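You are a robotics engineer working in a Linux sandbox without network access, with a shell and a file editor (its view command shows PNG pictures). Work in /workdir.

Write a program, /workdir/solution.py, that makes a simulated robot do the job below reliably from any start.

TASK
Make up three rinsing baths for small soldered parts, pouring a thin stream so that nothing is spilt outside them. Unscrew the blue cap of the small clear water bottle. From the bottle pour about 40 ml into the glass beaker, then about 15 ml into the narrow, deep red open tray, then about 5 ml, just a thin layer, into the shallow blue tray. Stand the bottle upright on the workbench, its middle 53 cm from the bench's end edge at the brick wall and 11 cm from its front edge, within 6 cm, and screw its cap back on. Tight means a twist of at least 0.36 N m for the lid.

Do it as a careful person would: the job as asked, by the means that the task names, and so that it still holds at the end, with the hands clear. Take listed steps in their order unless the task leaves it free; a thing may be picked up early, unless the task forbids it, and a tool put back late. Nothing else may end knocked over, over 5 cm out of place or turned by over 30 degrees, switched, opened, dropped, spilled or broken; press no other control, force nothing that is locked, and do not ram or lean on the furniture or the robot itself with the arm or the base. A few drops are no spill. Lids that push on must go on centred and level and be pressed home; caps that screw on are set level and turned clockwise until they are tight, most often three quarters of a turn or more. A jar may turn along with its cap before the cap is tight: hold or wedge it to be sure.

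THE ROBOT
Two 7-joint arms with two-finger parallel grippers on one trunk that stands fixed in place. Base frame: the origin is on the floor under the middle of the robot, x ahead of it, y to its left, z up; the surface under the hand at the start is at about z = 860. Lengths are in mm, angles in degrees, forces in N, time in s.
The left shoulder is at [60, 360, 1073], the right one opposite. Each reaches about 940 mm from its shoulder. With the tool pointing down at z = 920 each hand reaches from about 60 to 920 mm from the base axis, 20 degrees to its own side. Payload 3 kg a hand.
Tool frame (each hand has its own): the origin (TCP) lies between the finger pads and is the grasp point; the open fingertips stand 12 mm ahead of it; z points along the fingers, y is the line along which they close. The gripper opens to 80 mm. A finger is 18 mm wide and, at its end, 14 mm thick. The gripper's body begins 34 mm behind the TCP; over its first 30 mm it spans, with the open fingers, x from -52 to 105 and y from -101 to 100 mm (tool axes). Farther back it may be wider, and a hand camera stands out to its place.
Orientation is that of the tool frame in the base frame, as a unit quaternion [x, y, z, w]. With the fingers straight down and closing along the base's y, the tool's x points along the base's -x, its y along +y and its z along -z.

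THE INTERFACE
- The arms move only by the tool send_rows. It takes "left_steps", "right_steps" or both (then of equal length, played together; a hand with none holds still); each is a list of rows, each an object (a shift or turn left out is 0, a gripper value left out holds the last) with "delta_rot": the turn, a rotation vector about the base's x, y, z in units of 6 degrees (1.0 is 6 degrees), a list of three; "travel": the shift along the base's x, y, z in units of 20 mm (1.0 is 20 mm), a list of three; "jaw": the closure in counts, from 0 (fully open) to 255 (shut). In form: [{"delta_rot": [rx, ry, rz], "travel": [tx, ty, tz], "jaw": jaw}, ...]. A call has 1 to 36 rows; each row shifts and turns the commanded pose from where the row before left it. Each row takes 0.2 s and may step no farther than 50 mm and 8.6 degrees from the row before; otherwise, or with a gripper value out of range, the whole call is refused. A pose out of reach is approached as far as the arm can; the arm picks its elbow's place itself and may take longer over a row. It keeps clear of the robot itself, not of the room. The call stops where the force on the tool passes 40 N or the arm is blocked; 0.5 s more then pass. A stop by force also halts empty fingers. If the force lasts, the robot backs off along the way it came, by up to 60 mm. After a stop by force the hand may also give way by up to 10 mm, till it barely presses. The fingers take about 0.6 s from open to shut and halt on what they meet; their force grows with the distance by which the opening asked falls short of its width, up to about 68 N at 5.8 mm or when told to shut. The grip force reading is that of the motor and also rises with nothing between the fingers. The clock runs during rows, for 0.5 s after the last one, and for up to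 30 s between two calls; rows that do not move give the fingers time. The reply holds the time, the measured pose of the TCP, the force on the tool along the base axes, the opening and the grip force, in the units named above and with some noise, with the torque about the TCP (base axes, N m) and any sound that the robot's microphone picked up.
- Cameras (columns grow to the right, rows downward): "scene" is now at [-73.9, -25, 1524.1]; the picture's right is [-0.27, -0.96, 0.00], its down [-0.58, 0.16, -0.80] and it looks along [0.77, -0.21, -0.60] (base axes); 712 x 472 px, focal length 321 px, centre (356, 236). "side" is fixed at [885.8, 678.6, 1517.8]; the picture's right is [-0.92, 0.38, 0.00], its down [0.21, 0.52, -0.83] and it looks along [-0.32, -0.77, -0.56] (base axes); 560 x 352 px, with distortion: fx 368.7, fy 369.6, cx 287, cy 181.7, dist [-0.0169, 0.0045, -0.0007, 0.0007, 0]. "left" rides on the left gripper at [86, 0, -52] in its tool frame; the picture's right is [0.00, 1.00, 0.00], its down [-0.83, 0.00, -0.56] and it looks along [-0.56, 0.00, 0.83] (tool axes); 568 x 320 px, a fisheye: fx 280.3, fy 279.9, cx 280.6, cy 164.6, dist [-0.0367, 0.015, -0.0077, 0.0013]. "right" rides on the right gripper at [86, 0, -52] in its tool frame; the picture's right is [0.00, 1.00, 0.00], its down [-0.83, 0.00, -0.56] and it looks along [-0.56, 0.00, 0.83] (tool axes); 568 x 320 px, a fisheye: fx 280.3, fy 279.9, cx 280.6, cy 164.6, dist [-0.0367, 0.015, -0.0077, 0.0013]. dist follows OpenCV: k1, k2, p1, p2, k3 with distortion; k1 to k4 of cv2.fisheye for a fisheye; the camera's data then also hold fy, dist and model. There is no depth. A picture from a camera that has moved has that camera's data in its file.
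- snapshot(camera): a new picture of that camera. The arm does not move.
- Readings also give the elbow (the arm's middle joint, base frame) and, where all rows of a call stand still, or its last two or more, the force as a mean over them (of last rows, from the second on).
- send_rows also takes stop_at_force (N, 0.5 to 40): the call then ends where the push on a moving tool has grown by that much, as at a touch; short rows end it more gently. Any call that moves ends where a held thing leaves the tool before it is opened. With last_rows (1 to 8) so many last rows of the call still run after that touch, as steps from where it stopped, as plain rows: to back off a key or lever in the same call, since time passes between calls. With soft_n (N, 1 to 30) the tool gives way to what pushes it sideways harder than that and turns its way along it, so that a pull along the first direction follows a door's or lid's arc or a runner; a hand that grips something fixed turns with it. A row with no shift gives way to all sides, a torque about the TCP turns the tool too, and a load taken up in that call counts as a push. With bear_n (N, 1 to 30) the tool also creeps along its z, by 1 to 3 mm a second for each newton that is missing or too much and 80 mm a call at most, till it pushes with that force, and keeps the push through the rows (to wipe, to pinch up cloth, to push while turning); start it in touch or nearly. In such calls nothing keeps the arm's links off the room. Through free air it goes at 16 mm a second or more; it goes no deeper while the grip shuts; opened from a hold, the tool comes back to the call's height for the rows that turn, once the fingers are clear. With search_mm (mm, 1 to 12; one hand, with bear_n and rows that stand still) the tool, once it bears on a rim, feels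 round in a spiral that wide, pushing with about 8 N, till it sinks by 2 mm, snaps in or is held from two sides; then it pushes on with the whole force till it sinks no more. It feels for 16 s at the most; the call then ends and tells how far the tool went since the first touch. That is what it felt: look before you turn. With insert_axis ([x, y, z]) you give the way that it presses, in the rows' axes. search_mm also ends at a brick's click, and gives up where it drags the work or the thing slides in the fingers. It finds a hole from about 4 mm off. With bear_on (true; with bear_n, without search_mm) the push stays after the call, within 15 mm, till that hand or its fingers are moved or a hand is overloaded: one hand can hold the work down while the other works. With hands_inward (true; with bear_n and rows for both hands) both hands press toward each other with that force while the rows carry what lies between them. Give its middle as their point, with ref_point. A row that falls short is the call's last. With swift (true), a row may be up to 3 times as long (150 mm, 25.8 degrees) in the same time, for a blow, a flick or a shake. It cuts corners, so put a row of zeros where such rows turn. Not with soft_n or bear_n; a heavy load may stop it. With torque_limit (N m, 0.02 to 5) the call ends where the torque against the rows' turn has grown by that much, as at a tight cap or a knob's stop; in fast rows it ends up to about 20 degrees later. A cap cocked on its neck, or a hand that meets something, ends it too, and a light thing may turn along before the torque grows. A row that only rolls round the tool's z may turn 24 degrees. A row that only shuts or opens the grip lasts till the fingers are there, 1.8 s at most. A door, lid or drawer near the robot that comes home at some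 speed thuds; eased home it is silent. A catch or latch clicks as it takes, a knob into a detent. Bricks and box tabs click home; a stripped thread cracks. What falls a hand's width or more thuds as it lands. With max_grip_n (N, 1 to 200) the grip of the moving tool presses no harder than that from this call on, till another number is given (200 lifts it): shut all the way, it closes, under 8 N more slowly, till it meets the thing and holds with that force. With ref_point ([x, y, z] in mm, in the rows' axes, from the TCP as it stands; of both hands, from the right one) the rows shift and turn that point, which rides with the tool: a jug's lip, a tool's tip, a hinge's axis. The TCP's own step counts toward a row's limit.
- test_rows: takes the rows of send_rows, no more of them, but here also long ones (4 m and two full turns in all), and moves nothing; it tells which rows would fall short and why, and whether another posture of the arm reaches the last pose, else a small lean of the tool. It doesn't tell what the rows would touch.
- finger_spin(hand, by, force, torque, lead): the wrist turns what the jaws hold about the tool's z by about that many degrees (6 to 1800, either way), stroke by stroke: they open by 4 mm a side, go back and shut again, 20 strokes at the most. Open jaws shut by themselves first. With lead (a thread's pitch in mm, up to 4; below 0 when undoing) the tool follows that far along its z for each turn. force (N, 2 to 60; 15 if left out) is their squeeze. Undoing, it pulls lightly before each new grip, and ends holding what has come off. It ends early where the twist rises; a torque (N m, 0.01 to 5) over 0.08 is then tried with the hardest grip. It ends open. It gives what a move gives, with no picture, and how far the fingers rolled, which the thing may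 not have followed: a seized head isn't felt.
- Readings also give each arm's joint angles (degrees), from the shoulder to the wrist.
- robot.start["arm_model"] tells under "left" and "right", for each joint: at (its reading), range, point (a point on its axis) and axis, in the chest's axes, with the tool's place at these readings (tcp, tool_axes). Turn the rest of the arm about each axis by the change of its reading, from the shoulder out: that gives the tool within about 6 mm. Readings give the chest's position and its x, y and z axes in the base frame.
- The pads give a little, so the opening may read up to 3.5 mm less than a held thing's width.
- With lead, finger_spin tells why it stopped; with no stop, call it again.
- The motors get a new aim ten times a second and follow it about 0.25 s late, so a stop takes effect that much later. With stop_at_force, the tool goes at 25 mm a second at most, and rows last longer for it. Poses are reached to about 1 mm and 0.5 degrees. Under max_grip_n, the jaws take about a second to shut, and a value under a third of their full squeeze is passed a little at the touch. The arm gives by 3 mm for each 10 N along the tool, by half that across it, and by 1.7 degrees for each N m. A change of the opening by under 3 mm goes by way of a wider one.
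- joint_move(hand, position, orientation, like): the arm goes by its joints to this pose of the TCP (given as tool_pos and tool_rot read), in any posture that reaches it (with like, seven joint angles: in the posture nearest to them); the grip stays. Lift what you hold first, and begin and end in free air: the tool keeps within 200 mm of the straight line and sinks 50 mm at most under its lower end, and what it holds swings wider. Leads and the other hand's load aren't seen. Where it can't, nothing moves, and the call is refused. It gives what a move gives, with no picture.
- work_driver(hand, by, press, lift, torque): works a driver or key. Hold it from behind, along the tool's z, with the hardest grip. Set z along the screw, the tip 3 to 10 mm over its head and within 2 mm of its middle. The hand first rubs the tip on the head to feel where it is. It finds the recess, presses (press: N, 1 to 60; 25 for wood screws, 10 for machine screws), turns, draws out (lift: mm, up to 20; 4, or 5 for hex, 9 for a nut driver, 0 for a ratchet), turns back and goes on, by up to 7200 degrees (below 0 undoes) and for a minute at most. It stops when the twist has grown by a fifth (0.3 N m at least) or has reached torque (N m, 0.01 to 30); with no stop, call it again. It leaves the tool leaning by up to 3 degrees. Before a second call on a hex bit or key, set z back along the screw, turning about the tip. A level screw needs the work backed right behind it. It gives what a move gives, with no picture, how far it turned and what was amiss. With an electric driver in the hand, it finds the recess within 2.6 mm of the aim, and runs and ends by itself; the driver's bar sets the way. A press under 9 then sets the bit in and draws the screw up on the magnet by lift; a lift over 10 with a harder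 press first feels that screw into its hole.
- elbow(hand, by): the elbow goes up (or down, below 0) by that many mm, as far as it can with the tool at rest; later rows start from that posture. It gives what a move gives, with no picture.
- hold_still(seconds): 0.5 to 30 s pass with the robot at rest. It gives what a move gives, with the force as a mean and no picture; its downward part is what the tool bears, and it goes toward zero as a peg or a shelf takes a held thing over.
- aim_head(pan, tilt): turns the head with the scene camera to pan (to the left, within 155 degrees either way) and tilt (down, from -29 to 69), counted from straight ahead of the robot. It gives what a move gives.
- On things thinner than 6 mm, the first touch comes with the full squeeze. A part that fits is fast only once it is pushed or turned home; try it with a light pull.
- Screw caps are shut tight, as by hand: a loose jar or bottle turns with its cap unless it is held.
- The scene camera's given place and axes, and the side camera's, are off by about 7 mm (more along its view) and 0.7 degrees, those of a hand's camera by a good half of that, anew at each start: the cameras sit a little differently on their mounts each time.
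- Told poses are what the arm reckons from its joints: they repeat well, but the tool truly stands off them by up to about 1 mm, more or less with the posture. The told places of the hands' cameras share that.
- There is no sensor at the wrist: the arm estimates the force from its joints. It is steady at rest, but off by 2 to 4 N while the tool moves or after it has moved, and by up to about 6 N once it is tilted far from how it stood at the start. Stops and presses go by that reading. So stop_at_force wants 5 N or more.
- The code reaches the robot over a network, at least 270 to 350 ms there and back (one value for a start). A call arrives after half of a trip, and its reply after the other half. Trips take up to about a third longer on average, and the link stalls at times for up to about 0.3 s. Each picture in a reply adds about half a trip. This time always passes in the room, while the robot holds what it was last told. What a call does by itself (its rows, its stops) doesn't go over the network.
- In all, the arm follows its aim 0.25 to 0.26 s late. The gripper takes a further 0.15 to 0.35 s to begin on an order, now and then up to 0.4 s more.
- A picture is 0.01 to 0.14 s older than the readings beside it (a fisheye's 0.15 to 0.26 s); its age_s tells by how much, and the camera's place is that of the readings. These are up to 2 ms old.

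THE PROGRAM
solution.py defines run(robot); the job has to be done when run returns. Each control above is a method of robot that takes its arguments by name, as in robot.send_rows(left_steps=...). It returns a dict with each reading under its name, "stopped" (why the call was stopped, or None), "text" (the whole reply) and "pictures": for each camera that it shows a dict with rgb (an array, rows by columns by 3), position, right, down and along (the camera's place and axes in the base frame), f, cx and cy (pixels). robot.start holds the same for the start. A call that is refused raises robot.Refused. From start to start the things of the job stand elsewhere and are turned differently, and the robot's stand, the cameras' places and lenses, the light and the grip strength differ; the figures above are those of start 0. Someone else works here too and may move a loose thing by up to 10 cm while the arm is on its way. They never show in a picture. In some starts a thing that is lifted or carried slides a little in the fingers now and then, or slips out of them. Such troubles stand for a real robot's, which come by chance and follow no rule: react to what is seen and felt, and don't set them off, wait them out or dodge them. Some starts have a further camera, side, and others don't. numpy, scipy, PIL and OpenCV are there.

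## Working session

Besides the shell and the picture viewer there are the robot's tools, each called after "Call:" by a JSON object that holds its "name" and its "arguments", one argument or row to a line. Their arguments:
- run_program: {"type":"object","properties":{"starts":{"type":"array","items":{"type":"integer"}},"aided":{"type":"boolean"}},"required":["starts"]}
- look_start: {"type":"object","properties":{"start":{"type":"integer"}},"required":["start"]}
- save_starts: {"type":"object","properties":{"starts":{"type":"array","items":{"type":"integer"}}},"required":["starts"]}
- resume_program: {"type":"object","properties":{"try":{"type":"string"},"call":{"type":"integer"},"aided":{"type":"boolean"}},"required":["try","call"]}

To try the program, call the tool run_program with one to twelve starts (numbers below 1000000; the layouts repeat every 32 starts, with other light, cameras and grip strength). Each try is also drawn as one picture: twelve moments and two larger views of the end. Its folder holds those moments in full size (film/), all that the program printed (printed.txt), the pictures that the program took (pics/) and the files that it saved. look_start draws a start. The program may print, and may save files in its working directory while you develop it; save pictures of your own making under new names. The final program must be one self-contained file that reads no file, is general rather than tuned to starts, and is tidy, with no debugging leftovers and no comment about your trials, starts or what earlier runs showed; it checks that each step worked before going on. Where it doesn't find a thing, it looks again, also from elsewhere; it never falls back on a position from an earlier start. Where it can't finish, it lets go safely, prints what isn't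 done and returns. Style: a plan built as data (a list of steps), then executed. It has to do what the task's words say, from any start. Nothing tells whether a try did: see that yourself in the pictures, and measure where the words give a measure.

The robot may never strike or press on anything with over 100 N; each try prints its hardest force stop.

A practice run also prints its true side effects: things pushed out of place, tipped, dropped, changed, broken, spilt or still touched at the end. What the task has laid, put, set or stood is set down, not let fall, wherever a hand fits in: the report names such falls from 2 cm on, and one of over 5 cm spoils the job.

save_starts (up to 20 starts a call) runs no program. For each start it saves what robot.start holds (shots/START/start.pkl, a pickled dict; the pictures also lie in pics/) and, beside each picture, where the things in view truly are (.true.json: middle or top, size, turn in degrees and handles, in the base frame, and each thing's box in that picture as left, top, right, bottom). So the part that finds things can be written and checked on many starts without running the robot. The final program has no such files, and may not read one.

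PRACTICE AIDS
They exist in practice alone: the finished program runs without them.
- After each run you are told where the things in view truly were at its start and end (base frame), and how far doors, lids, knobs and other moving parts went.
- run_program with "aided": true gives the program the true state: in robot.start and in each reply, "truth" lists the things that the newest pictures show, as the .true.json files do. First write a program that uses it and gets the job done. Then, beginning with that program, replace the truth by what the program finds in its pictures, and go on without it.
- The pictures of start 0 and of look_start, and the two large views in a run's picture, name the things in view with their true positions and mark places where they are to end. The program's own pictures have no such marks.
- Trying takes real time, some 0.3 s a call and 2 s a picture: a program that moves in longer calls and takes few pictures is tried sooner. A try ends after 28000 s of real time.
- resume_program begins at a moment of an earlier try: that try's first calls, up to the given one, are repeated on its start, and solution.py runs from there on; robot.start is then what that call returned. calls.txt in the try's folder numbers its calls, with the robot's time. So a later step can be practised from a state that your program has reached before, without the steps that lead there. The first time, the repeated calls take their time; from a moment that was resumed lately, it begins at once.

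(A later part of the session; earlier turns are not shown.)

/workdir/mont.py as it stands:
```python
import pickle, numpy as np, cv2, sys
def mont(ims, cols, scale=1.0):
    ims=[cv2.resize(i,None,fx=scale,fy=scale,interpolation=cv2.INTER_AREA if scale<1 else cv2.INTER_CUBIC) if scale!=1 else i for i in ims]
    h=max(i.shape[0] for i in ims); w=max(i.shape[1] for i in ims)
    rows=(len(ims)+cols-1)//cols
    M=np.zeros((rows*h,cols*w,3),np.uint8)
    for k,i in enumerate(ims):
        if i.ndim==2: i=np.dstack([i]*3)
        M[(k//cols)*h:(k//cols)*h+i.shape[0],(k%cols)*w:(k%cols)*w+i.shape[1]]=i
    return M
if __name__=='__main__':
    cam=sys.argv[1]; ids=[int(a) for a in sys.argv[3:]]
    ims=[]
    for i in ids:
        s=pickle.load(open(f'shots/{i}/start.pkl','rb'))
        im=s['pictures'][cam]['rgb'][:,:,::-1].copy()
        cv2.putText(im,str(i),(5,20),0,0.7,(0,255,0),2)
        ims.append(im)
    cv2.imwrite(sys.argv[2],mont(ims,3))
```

```bash
cd /workdir; awk '$1>=175' runs/037_start83/log.txt | grep -v "find_thing ('\(beaker\|red\|blue\)" | cut -c1-250 | sed 's/ J \[[^]]*\]//' | grep -E "^ *[0-9]+ +[0-9.]+ (l |STEP|snapshot left|  find_neck|  find_thing \('cap|  search)" | cut -c1-200
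```

```text
 175  364.1 STEP 8 set the cap on the bottle
 176  369.5 l 18  [653.5, 407.4, 925.4] F [1.4, -0.5, 1.1] M [0.1, 0.03, 0.1] w 60.5 0.0  
 177  369.5 snapshot left 
 177  369.5   find_thing ('cap', ([654.1, 407.5], 0, 0.8))
 178  372.6 l 6  [654.0, 407.7, 875.0] F [-1.5, -1.4, 0.4] M [0.14, -0.26, 0.15] w 60.5 0.1  
 179  374.6 l 1 {'max_grip_n': 55.0} [654.0, 407.7, 875.2] F [-1.2, -1.3, 0.6] M [0.14, -0.25, 0.14] w 28.5 49.0  
 180  374.6 snapshot left 
 181  377.4 l 7  [654.0, 407.9, 1060.5] F [0.8, -1.7, -0.3] M [0.16, -0.01, -0.15] w 28.5 49.6  
 182  380.6 l 12  [697.9, -13.2, 1055.7] F [-1.6, 0.4, 0.5] M [-0.21, -0.25, 0.08] w 28.1 47.5  
 183  380.6 snapshot left 
 185  387.6 l 16  [655.4, 406.6, 889.5] F [-0.6, -1.2, -0.8] M [0.13, -0.12, 0.09] w 28.1 47.7  
 186  389.9 l 10 {'stop_at_force': 6.0} [655.7, 406.4, 879.6] F [0.4, -1.2, 2.4] M [0.13, 0.04, 0.06] w 28.1 47.3 stopped in row 7 (left hand): the force on the tool changed by as much as was asked; t
 187  392.1 l 5  [655.0, 406.5, 949.2] F [0.6, -1.6, -0.2] M [0.18, -0.03, -0.23] w 50.3 0.1  
 188  392.1 snapshot left 
 188  392.1   find_thing ('cap', ([655.7, 407.6], -1, 0.9))
 189  397.0 l 16  [431.1, 461.3, 1229.6] F [0.6, -0.2, 1.6] M [0.1, -0.21, -0.06] w 50.3 0.1  
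 191  399.1 l 1  [430.6, 460.9, 1230.0] F [-1.6, -0.9, 2.3] M [0.2, -0.4, -0.12] w 64.4 0.0  
 197  411.3 STEP 7 stand the bottle at its place
 199  415.5   find_thing ('cap', None)
 201  418.4   find_thing ('cap', None)
 208  427.9 STEP 8 set the cap on the bottle
 209  433.4 l 18  [655.0, 407.8, 926.1] F [0.0, -0.7, 0.6] M [0.11, -0.07, 0.03] w 60.1 0.1  
 210  433.4 snapshot left 
 210  433.4   find_thing ('cap', ([655.3, 407.6], 0, 0.8))
 211  436.4 l 6  [655.5, 407.6, 874.9] F [-0.9, -1.1, -0.1] M [0.09, -0.18, 0.13] w 60.1 0.1  
 212  438.4 l 1 {'max_grip_n': 55.0} [655.4, 407.6, 875.1] F [-0.9, -1.0, 0.1] M [0.12, -0.21, 0.09] w 28.5 52.4  
 213  438.4 snapshot left 
 214  441.6 l 7  [654.8, 407.4, 1059.2] F [-1.3, -0.6, 0.3] M [0.14, -0.24, -0.02] w 0.0 22.0 stopped in row 7 (left hand): the held thing left the tool; the commanded pose is now the measured one 
 216  445.4 l 1  [654.8, 407.4, 1059.2] F [-1.0, -0.4, 0.9] M [0.09, -0.19, 0.02] w 14.0 0.1  
 217  449.0 l 14  [430.5, 460.0, 1230.6] F [-0.3, -1.6, 1.1] M [0.21, -0.13, -0.1] w 14.0 0.0  
 222  459.5 STEP 7 stand the bottle at its place
 224  463.5   find_thing ('cap', None)
 226  466.2   find_thing ('cap', None)
 232  474.2 STEP 8 set the cap on the bottle
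 233  479.9 l 18  [655.2, 408.1, 926.2] F [-0.2, -2.2, 1.2] M [0.19, -0.05, 0.3] w 59.7 0.1  
 234  479.9 snapshot left 
 234  479.9   find_thing ('cap', ([673.7, 415.8], 1, 1.0))
 235  483.7 l 10  [673.7, 416.4, 926.6] F [-0.9, -2.5, 1.0] M [0.25, -0.16, 0.09] w 59.7 0.1  
 236  483.7 snapshot left 
 236  483.7   find_thing ('cap', ([674.0, 415.6], -1, 0.8))
 237  486.8 l 6  [674.4, 415.8, 876.4] F [-1.0, -2.6, 2.1] M [0.22, -0.16, 0.15] w 59.7 0.2  
 238  488.8 l 1 {'max_grip_n': 55.0} [674.5, 415.8, 876.6] F [-0.8, -1.7, 1.8] M [0.16, -0.19, 0.12] w 28.1 52.5  
 239  488.8 snapshot left 
 240  491.5 l 7  [673.4, 415.8, 1060.9] F [-0.3, -1.5, 0.2] M [0.06, -0.2, -0.07] w 28.1 52.5  
 241  494.9 l 13  [697.2, -12.0, 1057.0] F [0.5, -0.5, 2.1] M [0.11, 0.1, 0.09] w 28.1 52.9  
 242  494.9 snapshot left 
 242  494.9   find_neck ([696.8, -10.9], 0, 0.6)
 243  497.3 l 5  [697.3, -10.6, 1028.2] F [-0.2, -1.8, 2.0] M [0.16, -0.15, 0.08] w 28.1 52.5  
 244  498.3 l 1  [697.6, -10.6, 1028.2] F [-0.8, -1.3, 2.2] M [0.1, -0.17, 0.02] w 28.1 52.0  
 245  499.4 l 1  [696.1, -11.0, 1029.3] F [-3.5, -1.8, 1.3] M [0.2, -0.36, -0.07] w 28.1 52.4  
 246  500.4 l 1  [697.1, -11.2, 1028.0] F [-4.1, -0.4, 0.1] M [0.02, -0.46, -0.02] w 28.1 52.4  
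 247  502.2 l 10 {'stop_at_force': 6.0} [697.6, -11.3, 1024.8] F [-0.5, -0.8, 2.9] M [0.01, -0.06, 0.04] w 28.1 52.9 stopped in row 5 (left hand): the force on the tool changed by as much as was asked
 248  519.6 l 3 {'bear_n': 10, 'search_mm': 5} [701.9, -13.5, 1024.8] F [-0.4, 1.8, 9.5] M [0.12, -0.11, 0.02] w 28.1 52.8  
 250  526.1 l 16  [654.5, 406.2, 884.4] F [-1.0, -1.1, 2.4] M [0.05, -0.24, 0.22] w 28.1 52.5  
 251  528.0 l 8 {'stop_at_force': 6.0} [656.0, 406.6, 876.7] F [-1.7, -0.4, 2.9] M [-0.02, -0.29, 0.17] w 28.1 51.8 stopped in row 6 (left hand): the force on the tool changed by as much as was asked;
 252  530.2 l 5  [655.3, 406.6, 946.8] F [-0.1, -1.2, 1.1] M [0.08, 0.02, -0.1] w 49.9 0.1  
 253  530.2 snapshot left 
 253  530.2   find_thing ('cap', ([655.7, 407.8], -2, 0.8))
 254  535.2 l 16  [428.8, 460.0, 1230.3] F [-0.1, -2.6, 0.7] M [0.33, -0.07, -0.02] w 49.9 0.0  
 256  537.1 l 1  [428.9, 460.0, 1230.3] F [-0.7, -1.7, 0.3] M [0.21, -0.09, -0.01] w 64.0 0.1  
 261  547.2 STEP 7 stand the bottle at its place
 263  552.1   find_thing ('cap', None)
 265  555.5   find_thing ('cap', None)
 272  564.6 STEP 8 set the cap on the bottle
 273  570.0 l 18  [653.9, 407.5, 925.7] F [-0.7, 0.2, 1.8] M [-0.05, -0.05, 0.11] w 60.1 0.0  
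 274  570.0 snapshot left 
 274  570.0   find_thing ('cap', ([655.6, 407.8], 0, 0.8))
 275  573.1 l 6  [655.7, 408.4, 876.1] F [-0.7, -2.1, 0.9] M [0.22, -0.11, 0.07] w 60.1 0.0  
 276  575.3 l 1 {'max_grip_n': 55.0} [655.7, 408.4, 876.0] F [-0.7, -2.4, 1.2] M [0.25, -0.1, 0.08] w 28.5 51.5  
 277  575.3 snapshot left 
 278  578.2 l 7  [655.3, 408.0, 1061.0] F [0.4, -1.8, 1.3] M [0.01, -0.04, -0.04] w 28.5 51.4  
 279  581.4 l 12  [699.5, -10.8, 1056.3] F [-1.0, -1.0, 0.9] M [-0.06, -0.18, 0.1] w 28.5 51.6  
 280  581.4 snapshot left 
 280  581.4   find_neck ([697.5, -9.6], 0, 0.6)
 281  583.8 l 5  [697.7, -9.5, 1028.8] F [-0.7, -0.4, 1.5] M [0.04, -0.15, 0.18] w 28.5 51.0  
 282  585.8 l 10 {'stop_at_force': 6.0} [697.8, -9.9, 1024.1] F [-1.9, 0.8, 1.2] M [-0.14, -0.24, 0.19] w 28.5 51.1 stopped in row 6 (left hand): the force on the tool changed by as much as was asked;
 283  603.2 l 3 {'bear_n': 10, 'search_mm': 5} [695.2, -14.5, 1024.0] F [1.0, -1.4, 8.0] M [0.05, -0.21, 0.04] w 28.5 52.0  
 285  609.6 l 16  [654.6, 408.3, 910.4] F [-0.7, -0.7, 0.0] M [0.09, -0.19, 0.22] w 0.0 23.4 stopped in row 16 (left hand): the held thing left the tool; the commanded pose is now the measured one [('
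 287  613.3 l 1  [654.8, 407.8, 912.4] F [-1.2, -0.3, 0.0] M [-0.07, -0.21, 0.07] w 14.0 0.2  
 288  617.6 l 17  [430.4, 460.4, 1229.1] F [1.1, -1.7, 1.5] M [0.27, 0.0, 0.07] w 14.0 0.1  
 293  627.9 STEP 7 stand the bottle at its place
 295  632.7   find_thing ('cap', None)
 297  635.5   find_thing ('cap', None)
 303  644.9 STEP 8 set the cap on the bottle
 304  648.5 l 11  [547.7, 176.4, 1100.2] F [-0.9, -0.5, 1.4] M [-0.05, -0.11, 0.06] w 14.0 0.2  
 305  648.5 snapshot left 
 305  648.5   find_thing ('cap', ([657.2, 385.6], 1, 2.3))
 305  648.5   search ('cap',)
 306  653.1 l 12  [658.1, 385.5, 925.1] F [-0.4, -1.0, 2.2] M [0.06, -0.04, 0.11] w 60.1 0.0  
 307  653.1 snapshot left 
 307  653.1   find_thing ('cap', ([657.9, 385.6], -1, 0.8))
 308  656.2 l 6  [658.5, 385.2, 875.0] F [-3.2, -1.2, 1.7] M [0.12, -0.42, 0.28] w 60.1 0.1  
 309  658.5 l 1 {'max_grip_n': 55.0} [658.5, 385.2, 875.1] F [-2.7, -1.1, 1.5] M [0.11, -0.38, 0.28] w 28.5 52.2  
 310  658.5 snapshot left 
 311  661.3 l 7  [657.8, 385.0, 1060.1] F [-0.1, -0.6, 0.4] M [0.02, -0.13, -0.13] w 28.5 51.9  
 312  664.5 l 12  [699.1, -10.5, 1054.9] F [-2.5, 0.4, 1.3] M [-0.12, -0.21, 0.17] w 28.5 52.4  
 313  664.5 snapshot left 
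 313  664.5   find_neck ([697.5, -9.2], 0, 0.6)
 314  666.8 l 5  [698.0, -10.2, 1028.3] F [0.2, -1.6, 1.7] M [0.15, 0.0, 0.26] w 28.5 52.0  
 315  667.8 l 1  [698.3, -8.9, 1028.7] F [-1.0, -2.1, 1.3] M [0.25, -0.2, 0.1] w 28.5 51.9  
 316  668.8 l 1  [697.3, -8.8, 1028.4] F [-0.5, -0.5, 0.2] M [0.12, -0.16, 0.11] w 28.5 51.4  
 317  670.7 l 10 {'stop_at_force': 6.0} [697.1, -9.5, 1023.3] F [0.3, -1.8, 0.7] M [0.11, 0.02, 0.23] w 28.5 51.5 stopped in row 5 (left hand): the force on the tool changed by as much as was asked; t
 318  688.1 l 3 {'bear_n': 10, 'search_mm': 5} [702.2, -12.3, 1023.0] F [0.3, 3.0, 10.3] M [-0.01, 0.07, -0.01] w 28.5 51.7  
 320  694.6 l 16  [654.6, 407.0, 883.6] F [-1.3, -0.3, -0.3] M [-0.05, -0.16, 0.08] w 28.5 51.3  
 321  696.7 l 8 {'stop_at_force': 6.0} [656.1, 406.7, 875.1] F [-0.9, -1.5, 1.1] M [0.07, -0.12, 0.06] w 28.5 51.8 stopped in row 6 (left hand): the force on the tool changed by as much as was asked; 
 322  698.9 l 5  [655.1, 406.5, 945.7] F [1.5, -0.6, 0.3] M [0.07, 0.15, -0.04] w 50.3 0.2  
 323  698.9 snapshot left 
 323  698.9   find_thing ('cap', ([654.0, 407.4], 0, 0.8))
 324  703.9 l 16  [429.0, 459.7, 1230.1] F [-0.3, -0.6, 0.9] M [0.04, -0.03, 0.0] w 50.3 0.0  
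 326  706.0 l 1  [429.2, 459.9, 1230.0] F [-0.9, -0.6, -0.1] M [0.01, -0.09, 0.0] w 64.4 0.0  
```

```bash
cd /workdir && awk '$1>=142 && $1<=198' runs/037_start89/log.txt | grep -v "find_thing ('\(beaker\|red\|blue\|cap\)" | sed 's/ J \[[^]]*\]//' | cut -c1-260
```

```text
 142  284.1 snapshot right 
 142  284.1   find_ring ([556.6, -155.9, 1143.8], [67.78, 0.23, 0.29])
 142  284.1   find_level (np.float64(51.12), np.float64(108.9))
 142  284.1   gauge 110.8 shift [-0.13, 0.28, 0.19]
 142  284.1 STEP 5 pour 15 ml into the red tray
 143  287.6 r 7  [696.4, -16.9, 1074.8] F [1.2, -1.7, -1.9] M [-0.14, -0.16, 0.58] w 53.8 46.5  
 144  287.6 snapshot right 
 144  287.6   find_ring ([696.7, -16.6, 1143.1], [67.79, 0.24, 0.25])
 145  290.4 r 7  [696.3, -16.6, 934.0] F [2.1, -1.3, 0.1] M [0.03, 0.11, 0.39] w 53.8 46.9  
 146  292.8 r 9 {'stop_at_force': 6.0} [697.1, -16.8, 923.0] F [2.0, -1.4, 1.5] M [0.07, 0.18, 0.46] w 53.8 46.7 stopped in row 8 (right hand): the force on the tool changed by as much as was asked; the commanded pose now lies on the row's line, as far along a
 147  294.4 r 1  [696.8, -16.9, 922.9] F [2.2, -1.1, 1.2] M [0.07, 0.12, 0.45] w 61.7 0.2  
 148  295.8 r 1  [696.8, -16.9, 922.9] F [2.0, -1.1, 1.1] M [0.07, 0.11, 0.45] w 79.7 0.1  
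 149  295.8 snapshot right 
 149  295.8   find_ring ([696.3, -17.2, 991.3], [67.98, 0.69, -0.42])
 150  299.3 r 10  [601.3, -12.3, 1074.3] F [2.3, -1.3, -1.3] M [0.01, -0.18, 0.4] w 79.7 0.0  
 151  303.8 r 18  [428.4, -460.2, 1230.2] F [1.2, 1.4, -1.4] M [-0.08, 0.12, 0.02] w 79.7 0.0  
 152  305.8 r 0 joint_move [428.6, -460.0, 1229.8] F  
 153  311.7 l 19  [603.6, -17.2, 1075.2] F [-1.0, 0.3, 1.4] M [-0.18, 0.15, 0.05] w 79.9 0.1  
 154  311.7 snapshot left 
 154  311.7   find_thing ('bottle', ([696.7, -16.8], -3, 1.1))
 155  314.5 l 5  [601.3, -17.4, 965.3] F [1.2, 1.8, 2.7] M [-0.12, 0.37, -0.01] w 79.9 0.1  
 156  314.5 snapshot left 
 156  314.5   find_thing ('bottle', ([694.2, -17.2], -2, 1.7))
 157  318.5 l 7  [683.9, -17.5, 923.2] F [0.5, -0.1, 1.6] M [-0.16, 0.38, 0.18] w 79.9 0.1  
 158  318.5 snapshot left 
 158  318.5   find_ring ([695.7, -17.8, 990.3], [67.79, -0.09, 12.73])
 159  320.8 l 4  [692.2, -18.2, 922.6] F [-1.6, -0.2, 1.3] M [-0.04, 0.17, 0.33] w 79.9 0.1  
 160  321.8 l 1  [694.6, -17.9, 922.9] F [-0.8, 0.1, 1.4] M [0.13, 0.19, 0.31] w 79.9 0.1  
 161  322.9 l 1  [695.7, -17.6, 923.2] F [0.2, -0.3, 1.3] M [0.16, 0.18, 0.12] w 79.9 0.1  
 162  324.9 l 1 {'max_grip_n': 50.0} [695.8, -17.5, 923.0] F [0.0, -0.4, 1.7] M [-0.1, 0.26, 0.22] w 54.0 46.4  
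 163  324.9 snapshot left 
 163  324.9   find_ring ([696.2, -18.0, 990.2], [67.74, 0.26, 1.68])
 163  324.9   shows_cap False
 164  328.5 l 6  [696.0, -17.9, 1074.8] F [1.4, -0.3, 0.2] M [-0.1, 0.14, 0.19] w 5.3 0.1 stopped in row 6 (left hand): the held thing left the tool; the commanded pose is now the measured one 
 165  330.9 hold_still  
 166  332.1 l 1  [696.0, -17.9, 1074.8] F [1.3, -0.5, 0.1] M [0.02, 0.01, 0.14] w 13.9 0.0  
 167  336.6 l 18  [430.7, 459.3, 1230.2] F [-0.2, -1.9, 0.7] M [0.22, -0.27, -0.17] w 13.9 0.1  
 168  337.7 r 1  [428.3, -460.1, 1229.9] F [0.1, 0.2, -0.5] M [0.0, -0.08, 0.07] w 79.7 0.0  
 169  338.7 r 1  [430.1, -459.7, 1230.1] F [0.0, -0.6, -0.3] M [0.12, -0.13, 0.14] w 79.7 0.0  
 169  338.7 STEP 5 pour 15 ml into the red tray
 170  344.4 l 19  [600.8, -19.2, 1074.8] F [-0.2, 2.9, 2.0] M [-0.11, 0.45, -0.01] w 79.7 0.0  
 171  344.4 snapshot left 
 171  344.4   find_thing ('bottle', None)
 171  344.4   find_ring None
 171  344.4   find_neck None
 172  349.7 l 18  [430.5, 459.8, 1230.1] F [1.0, 0.0, 0.3] M [0.22, 0.05, 0.11] w 79.7 0.1  
 173  352.9 r 11  [546.0, -97.9, 1100.6] F [0.1, -0.8, 0.8] M [0.06, -0.17, 0.03] w 79.7 0.1  
 174  352.9 snapshot right 
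 174  352.9   find_thing ('bottle', None)
 174  352.9   find_ring None
 174  352.9   find_neck None
 175  355.0 r 1  [552.8, -129.3, 1100.4] F [-0.3, 0.6, -0.7] M [-0.06, -0.04, 0.07] w 79.7 0.0  
 176  355.0 snapshot right 
 176  355.0   find_thing ('bottle', None)
 177  358.9 r 11  [429.8, -459.8, 1230.4] F [-0.1, 1.3, 0.2] M [0.05, -0.05, 0.01] w 79.7 0.1  
 178  361.9 l 11  [548.5, 173.0, 1099.8] F [-0.8, 0.5, 0.5] M [-0.08, 0.21, -0.15] w 79.7 0.1  
 179  361.9 snapshot left 
 179  361.9   find_thing ('bottle', None)
 180  366.0 l 11  [430.4, 459.3, 1229.4] F [-1.2, 0.0, 0.5] M [0.18, -0.18, -0.14] w 79.7 0.1  
 181  369.6 r 13  [726.3, -115.0, 1099.3] F [0.1, -0.6, 0.0] M [0.1, -0.06, 0.19] w 79.7 0.0  
 182  369.6 snapshot right 
 182  369.6   find_thing ('bottle', None)
 183  373.0 r 8  [539.2, -261.7, 1099.9] F [1.5, 0.1, -0.7] M [-0.01, 0.16, 0.07] w 79.7 0.1  
 184  373.0 snapshot right 
 184  373.0   find_thing ('bottle', None)
 185  377.3 r 12  [429.4, -460.1, 1230.1] F [2.1, 1.5, -0.3] M [-0.04, 0.09, 0.0] w 79.7 0.0  
 186  379.0 r 0 joint_move [429.9, -459.8, 1230.1] F  
 187  382.3 l 12  [724.7, 160.1, 1100.1] F [-1.8, 1.7, 1.3] M [-0.13, -0.06, 0.2] w 79.7 0.0  
 188  382.3 snapshot left 
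 188  382.3   find_thing ('bottle', None)
 189  386.7 l 12  [430.0, 460.8, 1228.7] F [-0.5, 1.0, 0.5] M [0.02, 0.08, -0.05] w 79.7 0.1  
 190  390.2 r 13  [719.3, -254.7, 1100.3] F [-1.2, -0.4, 0.9] M [0.01, -0.24, 0.08] w 79.7 0.0  
 191  390.2 snapshot right 
 191  390.2   find_thing ('bottle', None)
 192  394.5 r 13  [429.9, -459.5, 1229.9] F [1.9, 0.9, -1.1] M [-0.06, 0.08, 0.03] w 79.7 0.0  
 193  398.1 l 13  [538.5, 303.4, 1100.1] F [0.6, -0.2, 2.5] M [0.14, 0.07, -0.04] w 79.7 0.0  
 194  398.1 snapshot left 
 194  398.1   find_thing ('bottle', None)
 195  401.2 l 6  [718.5, 298.4, 1099.9] F [-1.1, 1.0, 1.3] M [-0.1, -0.04, 0.02] w 79.7 0.1  
 196  401.2 snapshot left 
 196  401.2   find_thing ('bottle', ([889.0, 204.1], 4, 4.7))
 196  401.2   search ('bottle',)
 197  404.7 hold_still  
 198  405.8 l 1  [718.2, 298.6, 1100.1] F [0.0, 0.9, 1.4] M [0.05, 0.2, -0.08] w 79.7 0.0  
```

View /workdir/runs/037_start89/film.png

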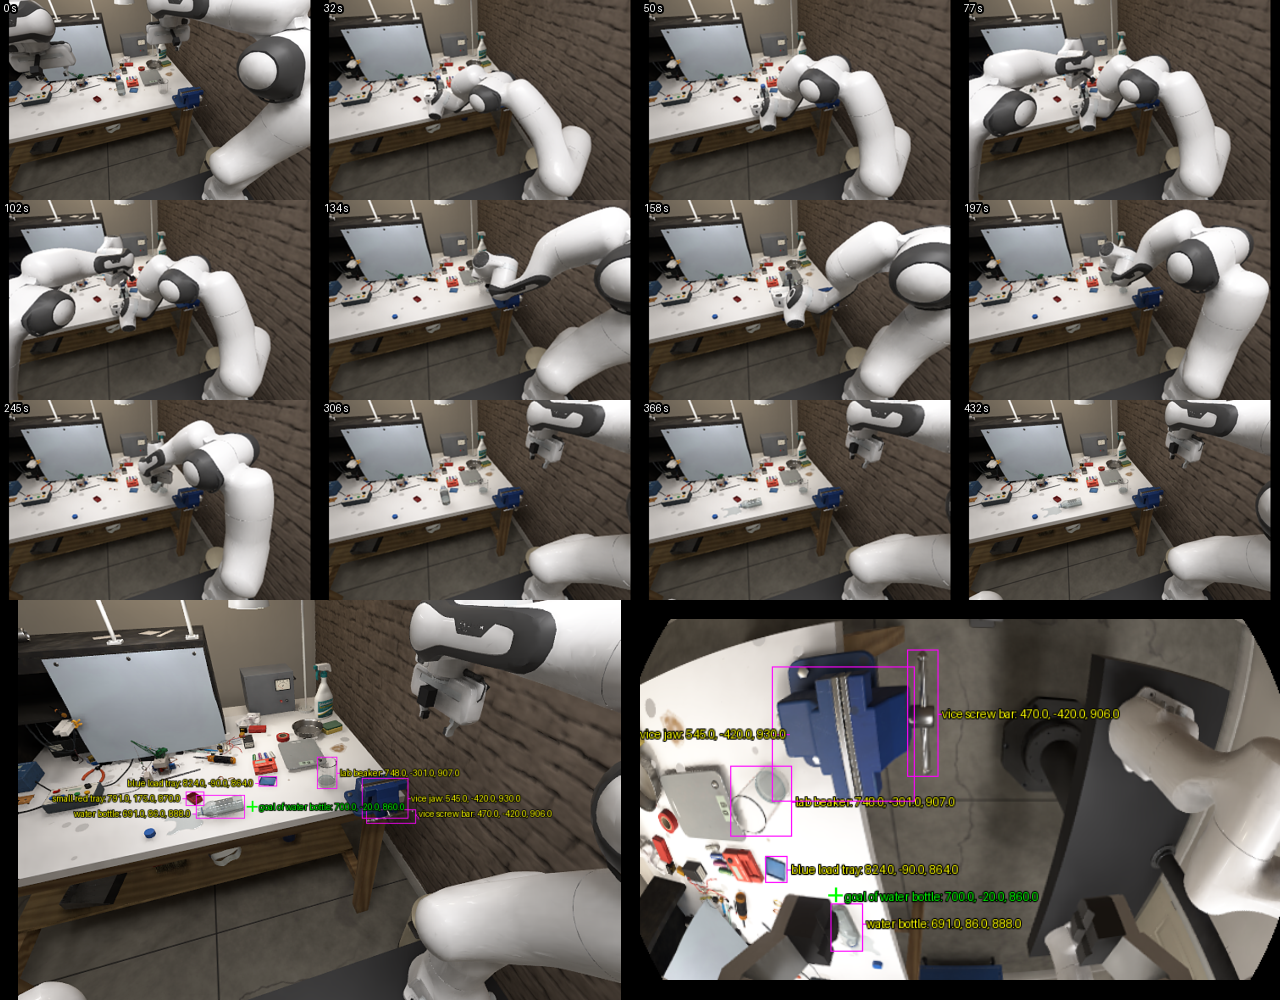

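```bash
cd /workdir && ls runs/037_start83/pics | tr '\n' ' ' | cut -c1-2500; cat sh.py
```

```text
000_left.json 000_left.png 000_right.json 000_right.png 000_scene.json 000_scene.png 000_side.json 000_side.png 002_left.json 002_left.png 005_left.json 005_left.png 010_right.json 010_right.png 013_right.json 013_right.png 016_right.json 016_right.png 027_right.json 027_right.png 029_right.json 029_right.png 032_right.json 032_right.png 037_right.json 037_right.png 062_left.json 062_left.png 065_right.json 065_right.png 070_right.json 070_right.png 074_right.json 074_right.png 076_right.json 076_right.png 085_right.json 085_right.png 088_right.json 088_right.png 091_right.json 091_right.png 099_right.json 099_right.png 102_right.json 102_right.png 104_right.json 104_right.png 107_right.json 107_right.png 114_right.json 114_right.png 117_right.json 117_right.png 122_right.json 122_right.png 128_right.json 128_right.png 131_right.json 131_right.png 134_right.json 134_right.png 136_right.json 136_right.png 141_right.json 141_right.png 146_right.json 146_right.png 149_right.json 149_right.png 151_right.json 151_right.png 154_right.json 154_right.png 161_right.json 161_right.png 164_right.json 164_right.png 166_right.json 166_right.png 168_right.json 168_right.png 177_right.json 177_right.png 180_right.json 180_right.png 182_right.json 182_right.png 184_right.json 184_right.png 191_right.json 191_right.png 193_right.json 193_right.png 199_right.json 199_right.png 202_right.json 202_right.png 204_right.json 204_right.png 206_right.json 206_right.png 212_right.json 212_right.png 214_left.json 214_left.png 217_left.json 217_left.png 221_left.json 221_left.png 226_left.json 226_left.png 228_right.json 228_right.png 233_right.json 233_right.png 238_right.json 238_right.png 240_right.json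 240_right.png 242_right.json 242_right.png 248_right.json 248_right.png 250_left.json 250_left.png 253_left.json 253_left.png 261_right.json 261_right.png 265_right.json 265_right.png 267_right.json 267_right.png 269_right.json 269_right.png 274_right.json 274_right.png 276_left.json 276_left.png 278_left.json 278_left.png 281_left.json 281_left.png 284_left.json 284_left.png 297_left.json 297_left.png 299_right.json 299_right.png 303_right.json 303_right.png 307_right.json 307_right.png 310_right.json 310_right.png 312_right.json 312_right.png 317_right.json 317_right.png 319_left.json 319_left.png 322_left.json 322_left.png 325_left.json 325_left.png 338_right.json 338_right.png 342_right.json 342_right.png 344_right.json 344_right.png 346_right.json 346_right.png 350_right.json 
import sys,pickle,cv2,glob,os
from mont import mont
def load(f):
    if f.endswith('.pkl'): return pickle.load(open(f,'rb'))['pic']['rgb'][:,:,::-1].copy()
    return cv2.imread(f)
if __name__=='__main__':
    out=sys.argv[1]; cols=int(sys.argv[2]); sc=float(sys.argv[3]); ims=[]
    for f in sys.argv[4:]:
        crop=None
        if '@' in f: f,c=f.split('@'); crop=[int(a) for a in c.split(',')]
        im=load(f)
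        if crop: im=im[crop[1]:crop[3],crop[0]:crop[2]].copy()
        im=cv2.resize(im,None,fx=sc,fy=sc,interpolation=cv2.INTER_CUBIC if sc>=1 else cv2.INTER_AREA)
        cv2.putText(im,os.path.basename(f)[:-4],(3,14),0,0.5,(0,200,0),1)
        ims.append(im)
    cv2.imwrite(out,mont(ims,cols))
```

```bash
cd /workdir && ls runs/037_start83/pics/*left.png | xargs -n1 basename | tr '\n' ' '; P=runs/037_start83/pics; python3 sh.py v/a.png 3 0.8 $P/214_left.png $P/217_left.png $P/221_left.png $P/276_left.png $P/278_left.png $P/281_left.png $P/284_left.png $P/297_left.png $P/319_left.png $P/322_left.png $P/325_left.png $P/062_left.png
```

```text
000_left.png 002_left.png 005_left.png 062_left.png 214_left.png 217_left.png 221_left.png 226_left.png 250_left.png 253_left.png 276_left.png 278_left.png 281_left.png 284_left.png 297_left.png 319_left.png 322_left.png 325_left.png 352_left.png 355_left.png 358_left.png 361_left.png 372_left.png 
```

View /workdir/v/a.png

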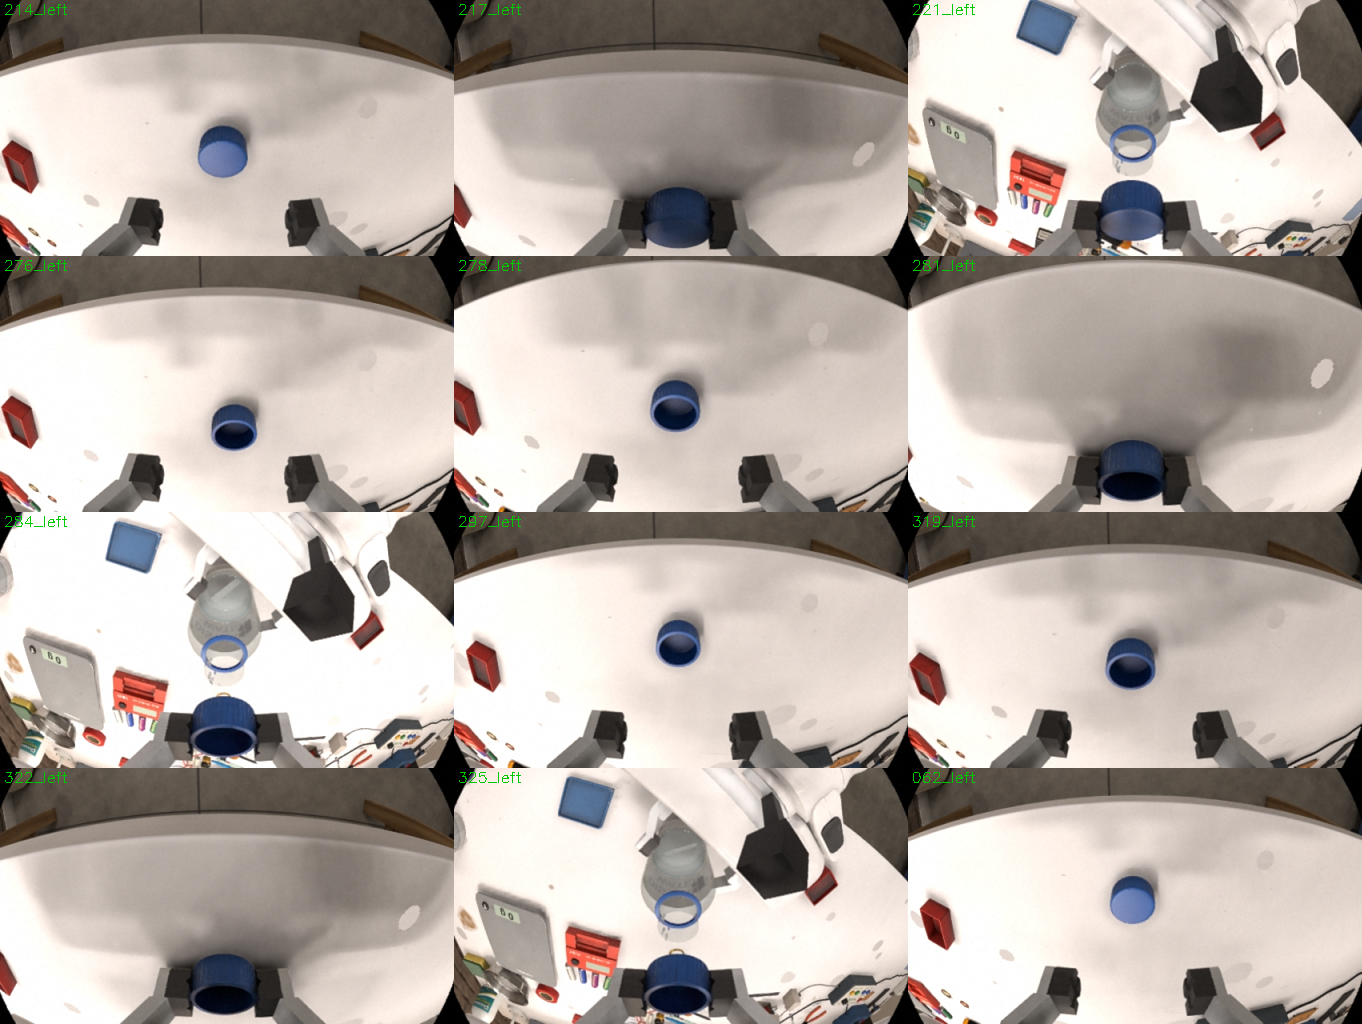

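```bash
cd /workdir && for f in $(grep -l "left the tool" runs/*/log.txt); do echo "== $f"; grep -n "left the tool" $f | cut -d: -f1 | while read n; do awk -v n=$n 'NR<n && /find_ring \(/{r=$0} NR<n && $3 ~ /^[lr]$/{p=$0} NR==n{print r; print p; print $0} NR>n && /find_thing \(.(bottle|cap)., \(/ && c<2{print; c++}' $f | sed 's/ J \[[^]]*\]//; s/ M \[[^]]*\]//; s/: the held thing left the tool; the commanded pose is now the measured one//' | cut -c1-170; echo; done; done; grep -l "not between" runs/*/printed.txt
```

```text
== runs/019_start12/log.txt
  19   36.4   find_ring ([819.8, 68.2, 991.8], [67.93, 0.4, -0.73])
  18   36.4 r 1 {'max_grip_n': 50.0} [819.6, 68.1, 923.6] F [-4.5, -1.0, 0.3] w 54.8  
  20   39.4 r 8  [760.5, 47.7, 1080.1] F [-6.7, -3.2, 2.1] w 20.1 stopped in row 8 (right hand) 

== runs/019_start23/log.txt
  20   38.8   find_ring ([748.7, 78.4, 1146.5], [71.05, 2.2, -0.37])
  30   71.5 l 9 {'swift': True} [748.4, 81.2, 1010.7] F [0.8, -1.2, -1.1] w 41.8  
  31   73.7 l 9 {'swift': True, 'max_grip_n': 45.0} [748.9, 81.4, 1010.8] F [0.8, -0.6, 0.1] w 28.6 stopped in row 1 (left hand) 

== runs/025_start108/log.txt
  24   43.7   find_ring ([818.8, 65.0, 991.0], [67.51, 0.92, 0.13])
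  23   43.7 r 1 {'max_grip_n': 50.0} [818.7, 66.3, 923.4] F [-0.6, -0.4, 0.2] w 54.8 48.1  
  25   46.6 r 6  [818.0, 65.9, 1073.8] F [-0.2, 0.1, 0.8] w 16.2 0.1 stopped in row 6 (right hand) 
  32   62.2   find_thing ('bottle', ([818.9, 65.6], -5, 1.3))
  34   65.0   find_thing ('bottle', ([816.3, 64.2], -1, 2.4))

== runs/028_start33/log.txt
  19   35.9   find_ring ([752.9, -9.5, 991.3], [67.09, 0.16, -0.67])
  18   35.9 r 1 {'max_grip_n': 50.0} [752.6, -8.9, 923.7] F [-2.3, 1.4, -0.9] w 54.7 45.1  
  20   38.8 r 6  [752.0, -9.0, 1074.7] F [-2.5, 2.2, -0.1] w 20.2 0.1 stopped in row 6 (right hand) 
  27   54.9   find_thing ('bottle', ([753.5, -8.6], 10, 1.3))
  29   57.7   find_thing ('bottle', ([753.1, -8.0], 11, 2.5))

== runs/035_start49/log.txt
  51  105.0   find_ring ([699.5, -16.6, 990.2], [66.86, 0.33, -0.71])
  50  105.0 r 1 {'max_grip_n': 50.0} [698.6, -16.8, 922.8] F [-3.6, -5.5, -1.1] w 53.7 46.6  
  52  108.4 r 6  [698.6, -16.8, 1075.8] F [-3.6, -5.8, 1.4] w 13.9 0.1 stopped in row 6 (right hand) 
  61  128.2   find_thing ('bottle', ([694.8, -18.3], -1, 1.8))
  96  203.9   find_thing ('cap', ([662.1, 353.3], 4, 3.1))

== runs/035_start52/log.txt
 225  506.2   find_ring ([648.9, -11.4, 991.2], [67.51, -0.44, 9.2])
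 227  509.1 r 1  [648.0, -11.3, 923.2] F [2.7, -2.7, 2.2] w 80.2 0.0  
 228  512.7 r 1 {'max_grip_n': 50.0} [648.0, -11.2, 923.5] F [2.6, -2.0, 2.2] w 54.3 35.4 stopped in row 1 (right hand) 
 231  518.1   find_thing ('cap', ([605.6, 307.1], 1, 0.8))
 261  590.0   find_thing ('bottle', ([653.7, -11.5], 1, 2.2))

== runs/035_start60/log.txt
 139  302.0   find_ring ([651.6, 79.8, 991.0], [68.22, 0.67, -0.51])
 138  302.0 l 1 {'max_grip_n': 50.0} [650.7, 81.4, 923.5] F [2.5, 0.2, -3.7] w 53.8 41.2  
 140  305.0 l 6  [650.5, 81.1, 1075.0] F [3.7, -0.3, -4.0] w 19.5 0.0 stopped in row 6 (left hand) 
 150  325.7   find_thing ('bottle', ([650.7, 79.4], 3, 1.8))
 150  325.7   find_thing ('cap', ([609.1, 301.1], 0, 2.3))

== runs/036_start70/log.txt
  20   39.3   find_ring ([747.1, -2.6, 991.6], [68.04, 1.06, 0.22])
  19   39.3 r 1 {'max_grip_n': 50.0} [747.3, -1.3, 923.1] F [0.6, -2.2, -6.0] w 55.0 46.3  
  21   42.5 r 6  [746.9, -1.3, 1075.3] F [1.7, -0.5, -6.7] w 22.1 0.0 stopped in row 6 (right hand) 
  32   67.2   find_thing ('bottle', ([750.3, 16.9], 0, 5.0))
  40   87.5   find_thing ('bottle', ([750.7, 18.8], -2, 2.6))

 244  525.6   find_ring ([728.1, 26.8, 991.4], [67.91, 1.04, 1.72])
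 250  540.0 l 7  [709.5, 500.9, 1061.0] F [2.3, -0.3, 1.0] w 28.5 52.3  
 251  542.2 l 14  [694.6, 318.5, 1082.8] F [1.2, -2.8, 1.2] w 0.0 19.0 stopped in row 7 (left hand) [('heard', 'thud')]
 263  569.2   find_thing ('bottle', ([728.6, 28.7], 0, 1.7))
 271  582.4   find_thing ('cap', ([707.0, 475.2], 2, 2.6))

== runs/036_start71/log.txt
  19   38.9   find_ring ([672.9, -78.0, 990.7], [67.36, 0.57, 1.75])
  35   81.0 l 15  [656.4, 307.4, 889.6] F [-0.1, 0.1, 0.0] w 29.2 0.5  
  36   82.2 l 10 {'stop_at_force': 6.0} [656.4, 307.1, 889.1] F [1.0, 0.6, -0.4] w 0.0 41.1 stopped in row 2 (left hand) 
  38   84.6   find_thing ('cap', ([656.2, 302.5], 0, 0.9))
  52  114.1   find_thing ('bottle', ([672.8, -77.2], -2, 1.1))

  44   94.9   find_ring ([673.2, -78.0, 990.7], [67.29, 0.51, 1.98])
  45   97.8 r 6  [671.3, -77.8, 1075.3] F [0.9, 0.3, 0.5] w 22.2 0.0  
  47  101.3 l 1  [429.4, 460.6, 1230.5] F [0.0, -0.8, 0.2] w 64.4 0.0 stopped in row 1 (right hand) 
  52  114.1   find_thing ('bottle', ([672.8, -77.2], -2, 1.1))
  54  117.1   find_thing ('bottle', ([671.7, -77.8], 2, 1.6))

 106  219.8   find_ring ([657.3, -13.1, 990.6], [67.62, 0.34, 1.0])
 105  219.8 r 1 {'max_grip_n': 50.0} [656.8, -13.0, 923.0] F [1.0, -1.1, 1.8] w 53.6 45.9  
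 107  222.7 r 6  [657.1, -14.0, 1074.7] F [0.7, 0.0, 0.7] w 13.7 0.1 stopped in row 6 (right hand) 
 115  241.1   find_thing ('bottle', ([659.7, -11.0], 3, 1.2))
 115  241.1   find_thing ('cap', ([659.6, 305.4], -1, 3.3))

== runs/036_start75/log.txt
  91  198.7   find_ring ([698.1, 35.4, 989.9], [67.84, -0.32, 13.18])
  94  202.9 l 1  [698.0, 35.3, 922.5] F [-0.9, -0.3, 2.8] w 79.4 0.0  
  95  206.2 l 1 {'max_grip_n': 50.0} [698.0, 35.3, 922.7] F [-0.8, 0.2, 2.8] w 54.6 34.8 stopped in row 1 (left hand) 
 121  254.6   find_thing ('cap', ([657.7, 352.1], 0, 2.7))
 123  257.4   find_thing ('bottle', ([694.9, 40.7], -2, 1.8))

== runs/037_start77/log.txt
  46   97.4   find_ring ([699.0, -14.7, 992.9], [68.57, -0.15, 0.37])
  47   99.6 r 1  [697.8, -14.2, 923.9] F [1.6, 1.9, -3.3] w 61.8 0.1  
  48  101.3 r 1 {'max_grip_n': 50.0} [697.7, -14.2, 923.8] F [1.4, 2.0, -3.5] w 55.0 41.8 stopped in row 1 (right hand) 
  87  189.0   find_thing ('bottle', ([701.2, -14.3], -3, 1.2))
  87  189.0   find_thing ('cap', ([663.9, 306.0], 3, 3.1))

== runs/037_start83/log.txt
 208  427.9   find_ring ([698.7, -10.7, 991.7], [68.56, -0.54, 0.22])
 212  438.4 l 1 {'max_grip_n': 55.0} [655.4, 407.6, 875.1] F [-0.9, -1.0, 0.1] w 28.5 52.4  
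 214  441.6 l 7  [654.8, 407.4, 1059.2] F [-1.3, -0.6, 0.3] w 0.0 22.0 stopped in row 7 (left hand) 
 224  463.5   find_thing ('bottle', ([700.8, -12.3], 1, 1.2))
 226  466.2   find_thing ('bottle', ([702.2, -12.9], -3, 2.0))

 280  581.4   find_ring ([697.5, -9.6, 991.3], [0.61, -0.23, 63.82])
 283  603.2 l 3 {'bear_n': 10, 'search_mm': 5} [695.2, -14.5, 1024.0] F [1.0, -1.4, 8.0] w 28.5 52.0  
 285  609.6 l 16  [654.6, 408.3, 910.4] F [-0.7, -0.7, 0.0] w 0.0 23.4 stopped in row 16 (left hand) [('heard', 'thud')]
 295  632.7   find_thing ('bottle', ([701.2, -11.3], 1, 1.2))
 297  635.5   find_thing ('bottle', ([702.1, -11.6], -3, 1.8))

== runs/037_start85/log.txt
 175  342.4   find_ring ([701.4, 32.4, 991.2], [68.61, 0.6, -0.34])
 174  342.4 l 1 {'max_grip_n': 50.0} [700.9, 33.7, 922.8] F [-4.3, -1.1, 2.2] w 54.4 37.8  
 176  345.2 l 6  [700.9, 33.7, 1075.7] F [-4.6, -0.1, 1.1] w 36.6 0.1 stopped in row 6 (left hand) 
 184  362.3   find_thing ('bottle', ([701.1, 35.1], 2, 1.2))
 186  365.6   find_thing ('bottle', ([699.4, 35.4], 1, 1.6))

== runs/037_start88/log.txt
  41   89.4   find_ring ([672.5, -7.2, 991.4], [67.93, 0.77, -0.02])
  40   89.4 l 16  [430.0, 459.4, 1229.1] F [0.6, -0.2, 1.3] w 49.3 0.1  
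  42   92.4 r 6  [671.3, -7.5, 1074.1] F [1.1, -0.8, 2.2] w 34.5 0.1 stopped in row 6 (right hand) 
  51  113.0   find_thing ('bottle', ([668.0, 1.9], -3, 1.6))
  98  217.7   find_thing ('bottle', ([696.9, 32.6], -10, 1.9))

== runs/037_start89/log.txt
 163  324.9   find_ring ([696.2, -18.0, 990.2], [67.74, 0.26, 1.68])
 162  324.9 l 1 {'max_grip_n': 50.0} [695.8, -17.5, 923.0] F [0.0, -0.4, 1.7] w 54.0 46.4  
 164  328.5 l 6  [696.0, -17.9, 1074.8] F [1.4, -0.3, 0.2] w 5.3 0.1 stopped in row 6 (left hand) 
 171  344.4   find_thing ('cap', ([657.1, 304.6], 4, 2.9))
 174  352.9   find_thing ('cap', ([655.7, 297.1], 2, 5.0))

runs/021_start23/printed.txt
runs/036_start71/printed.txt
```

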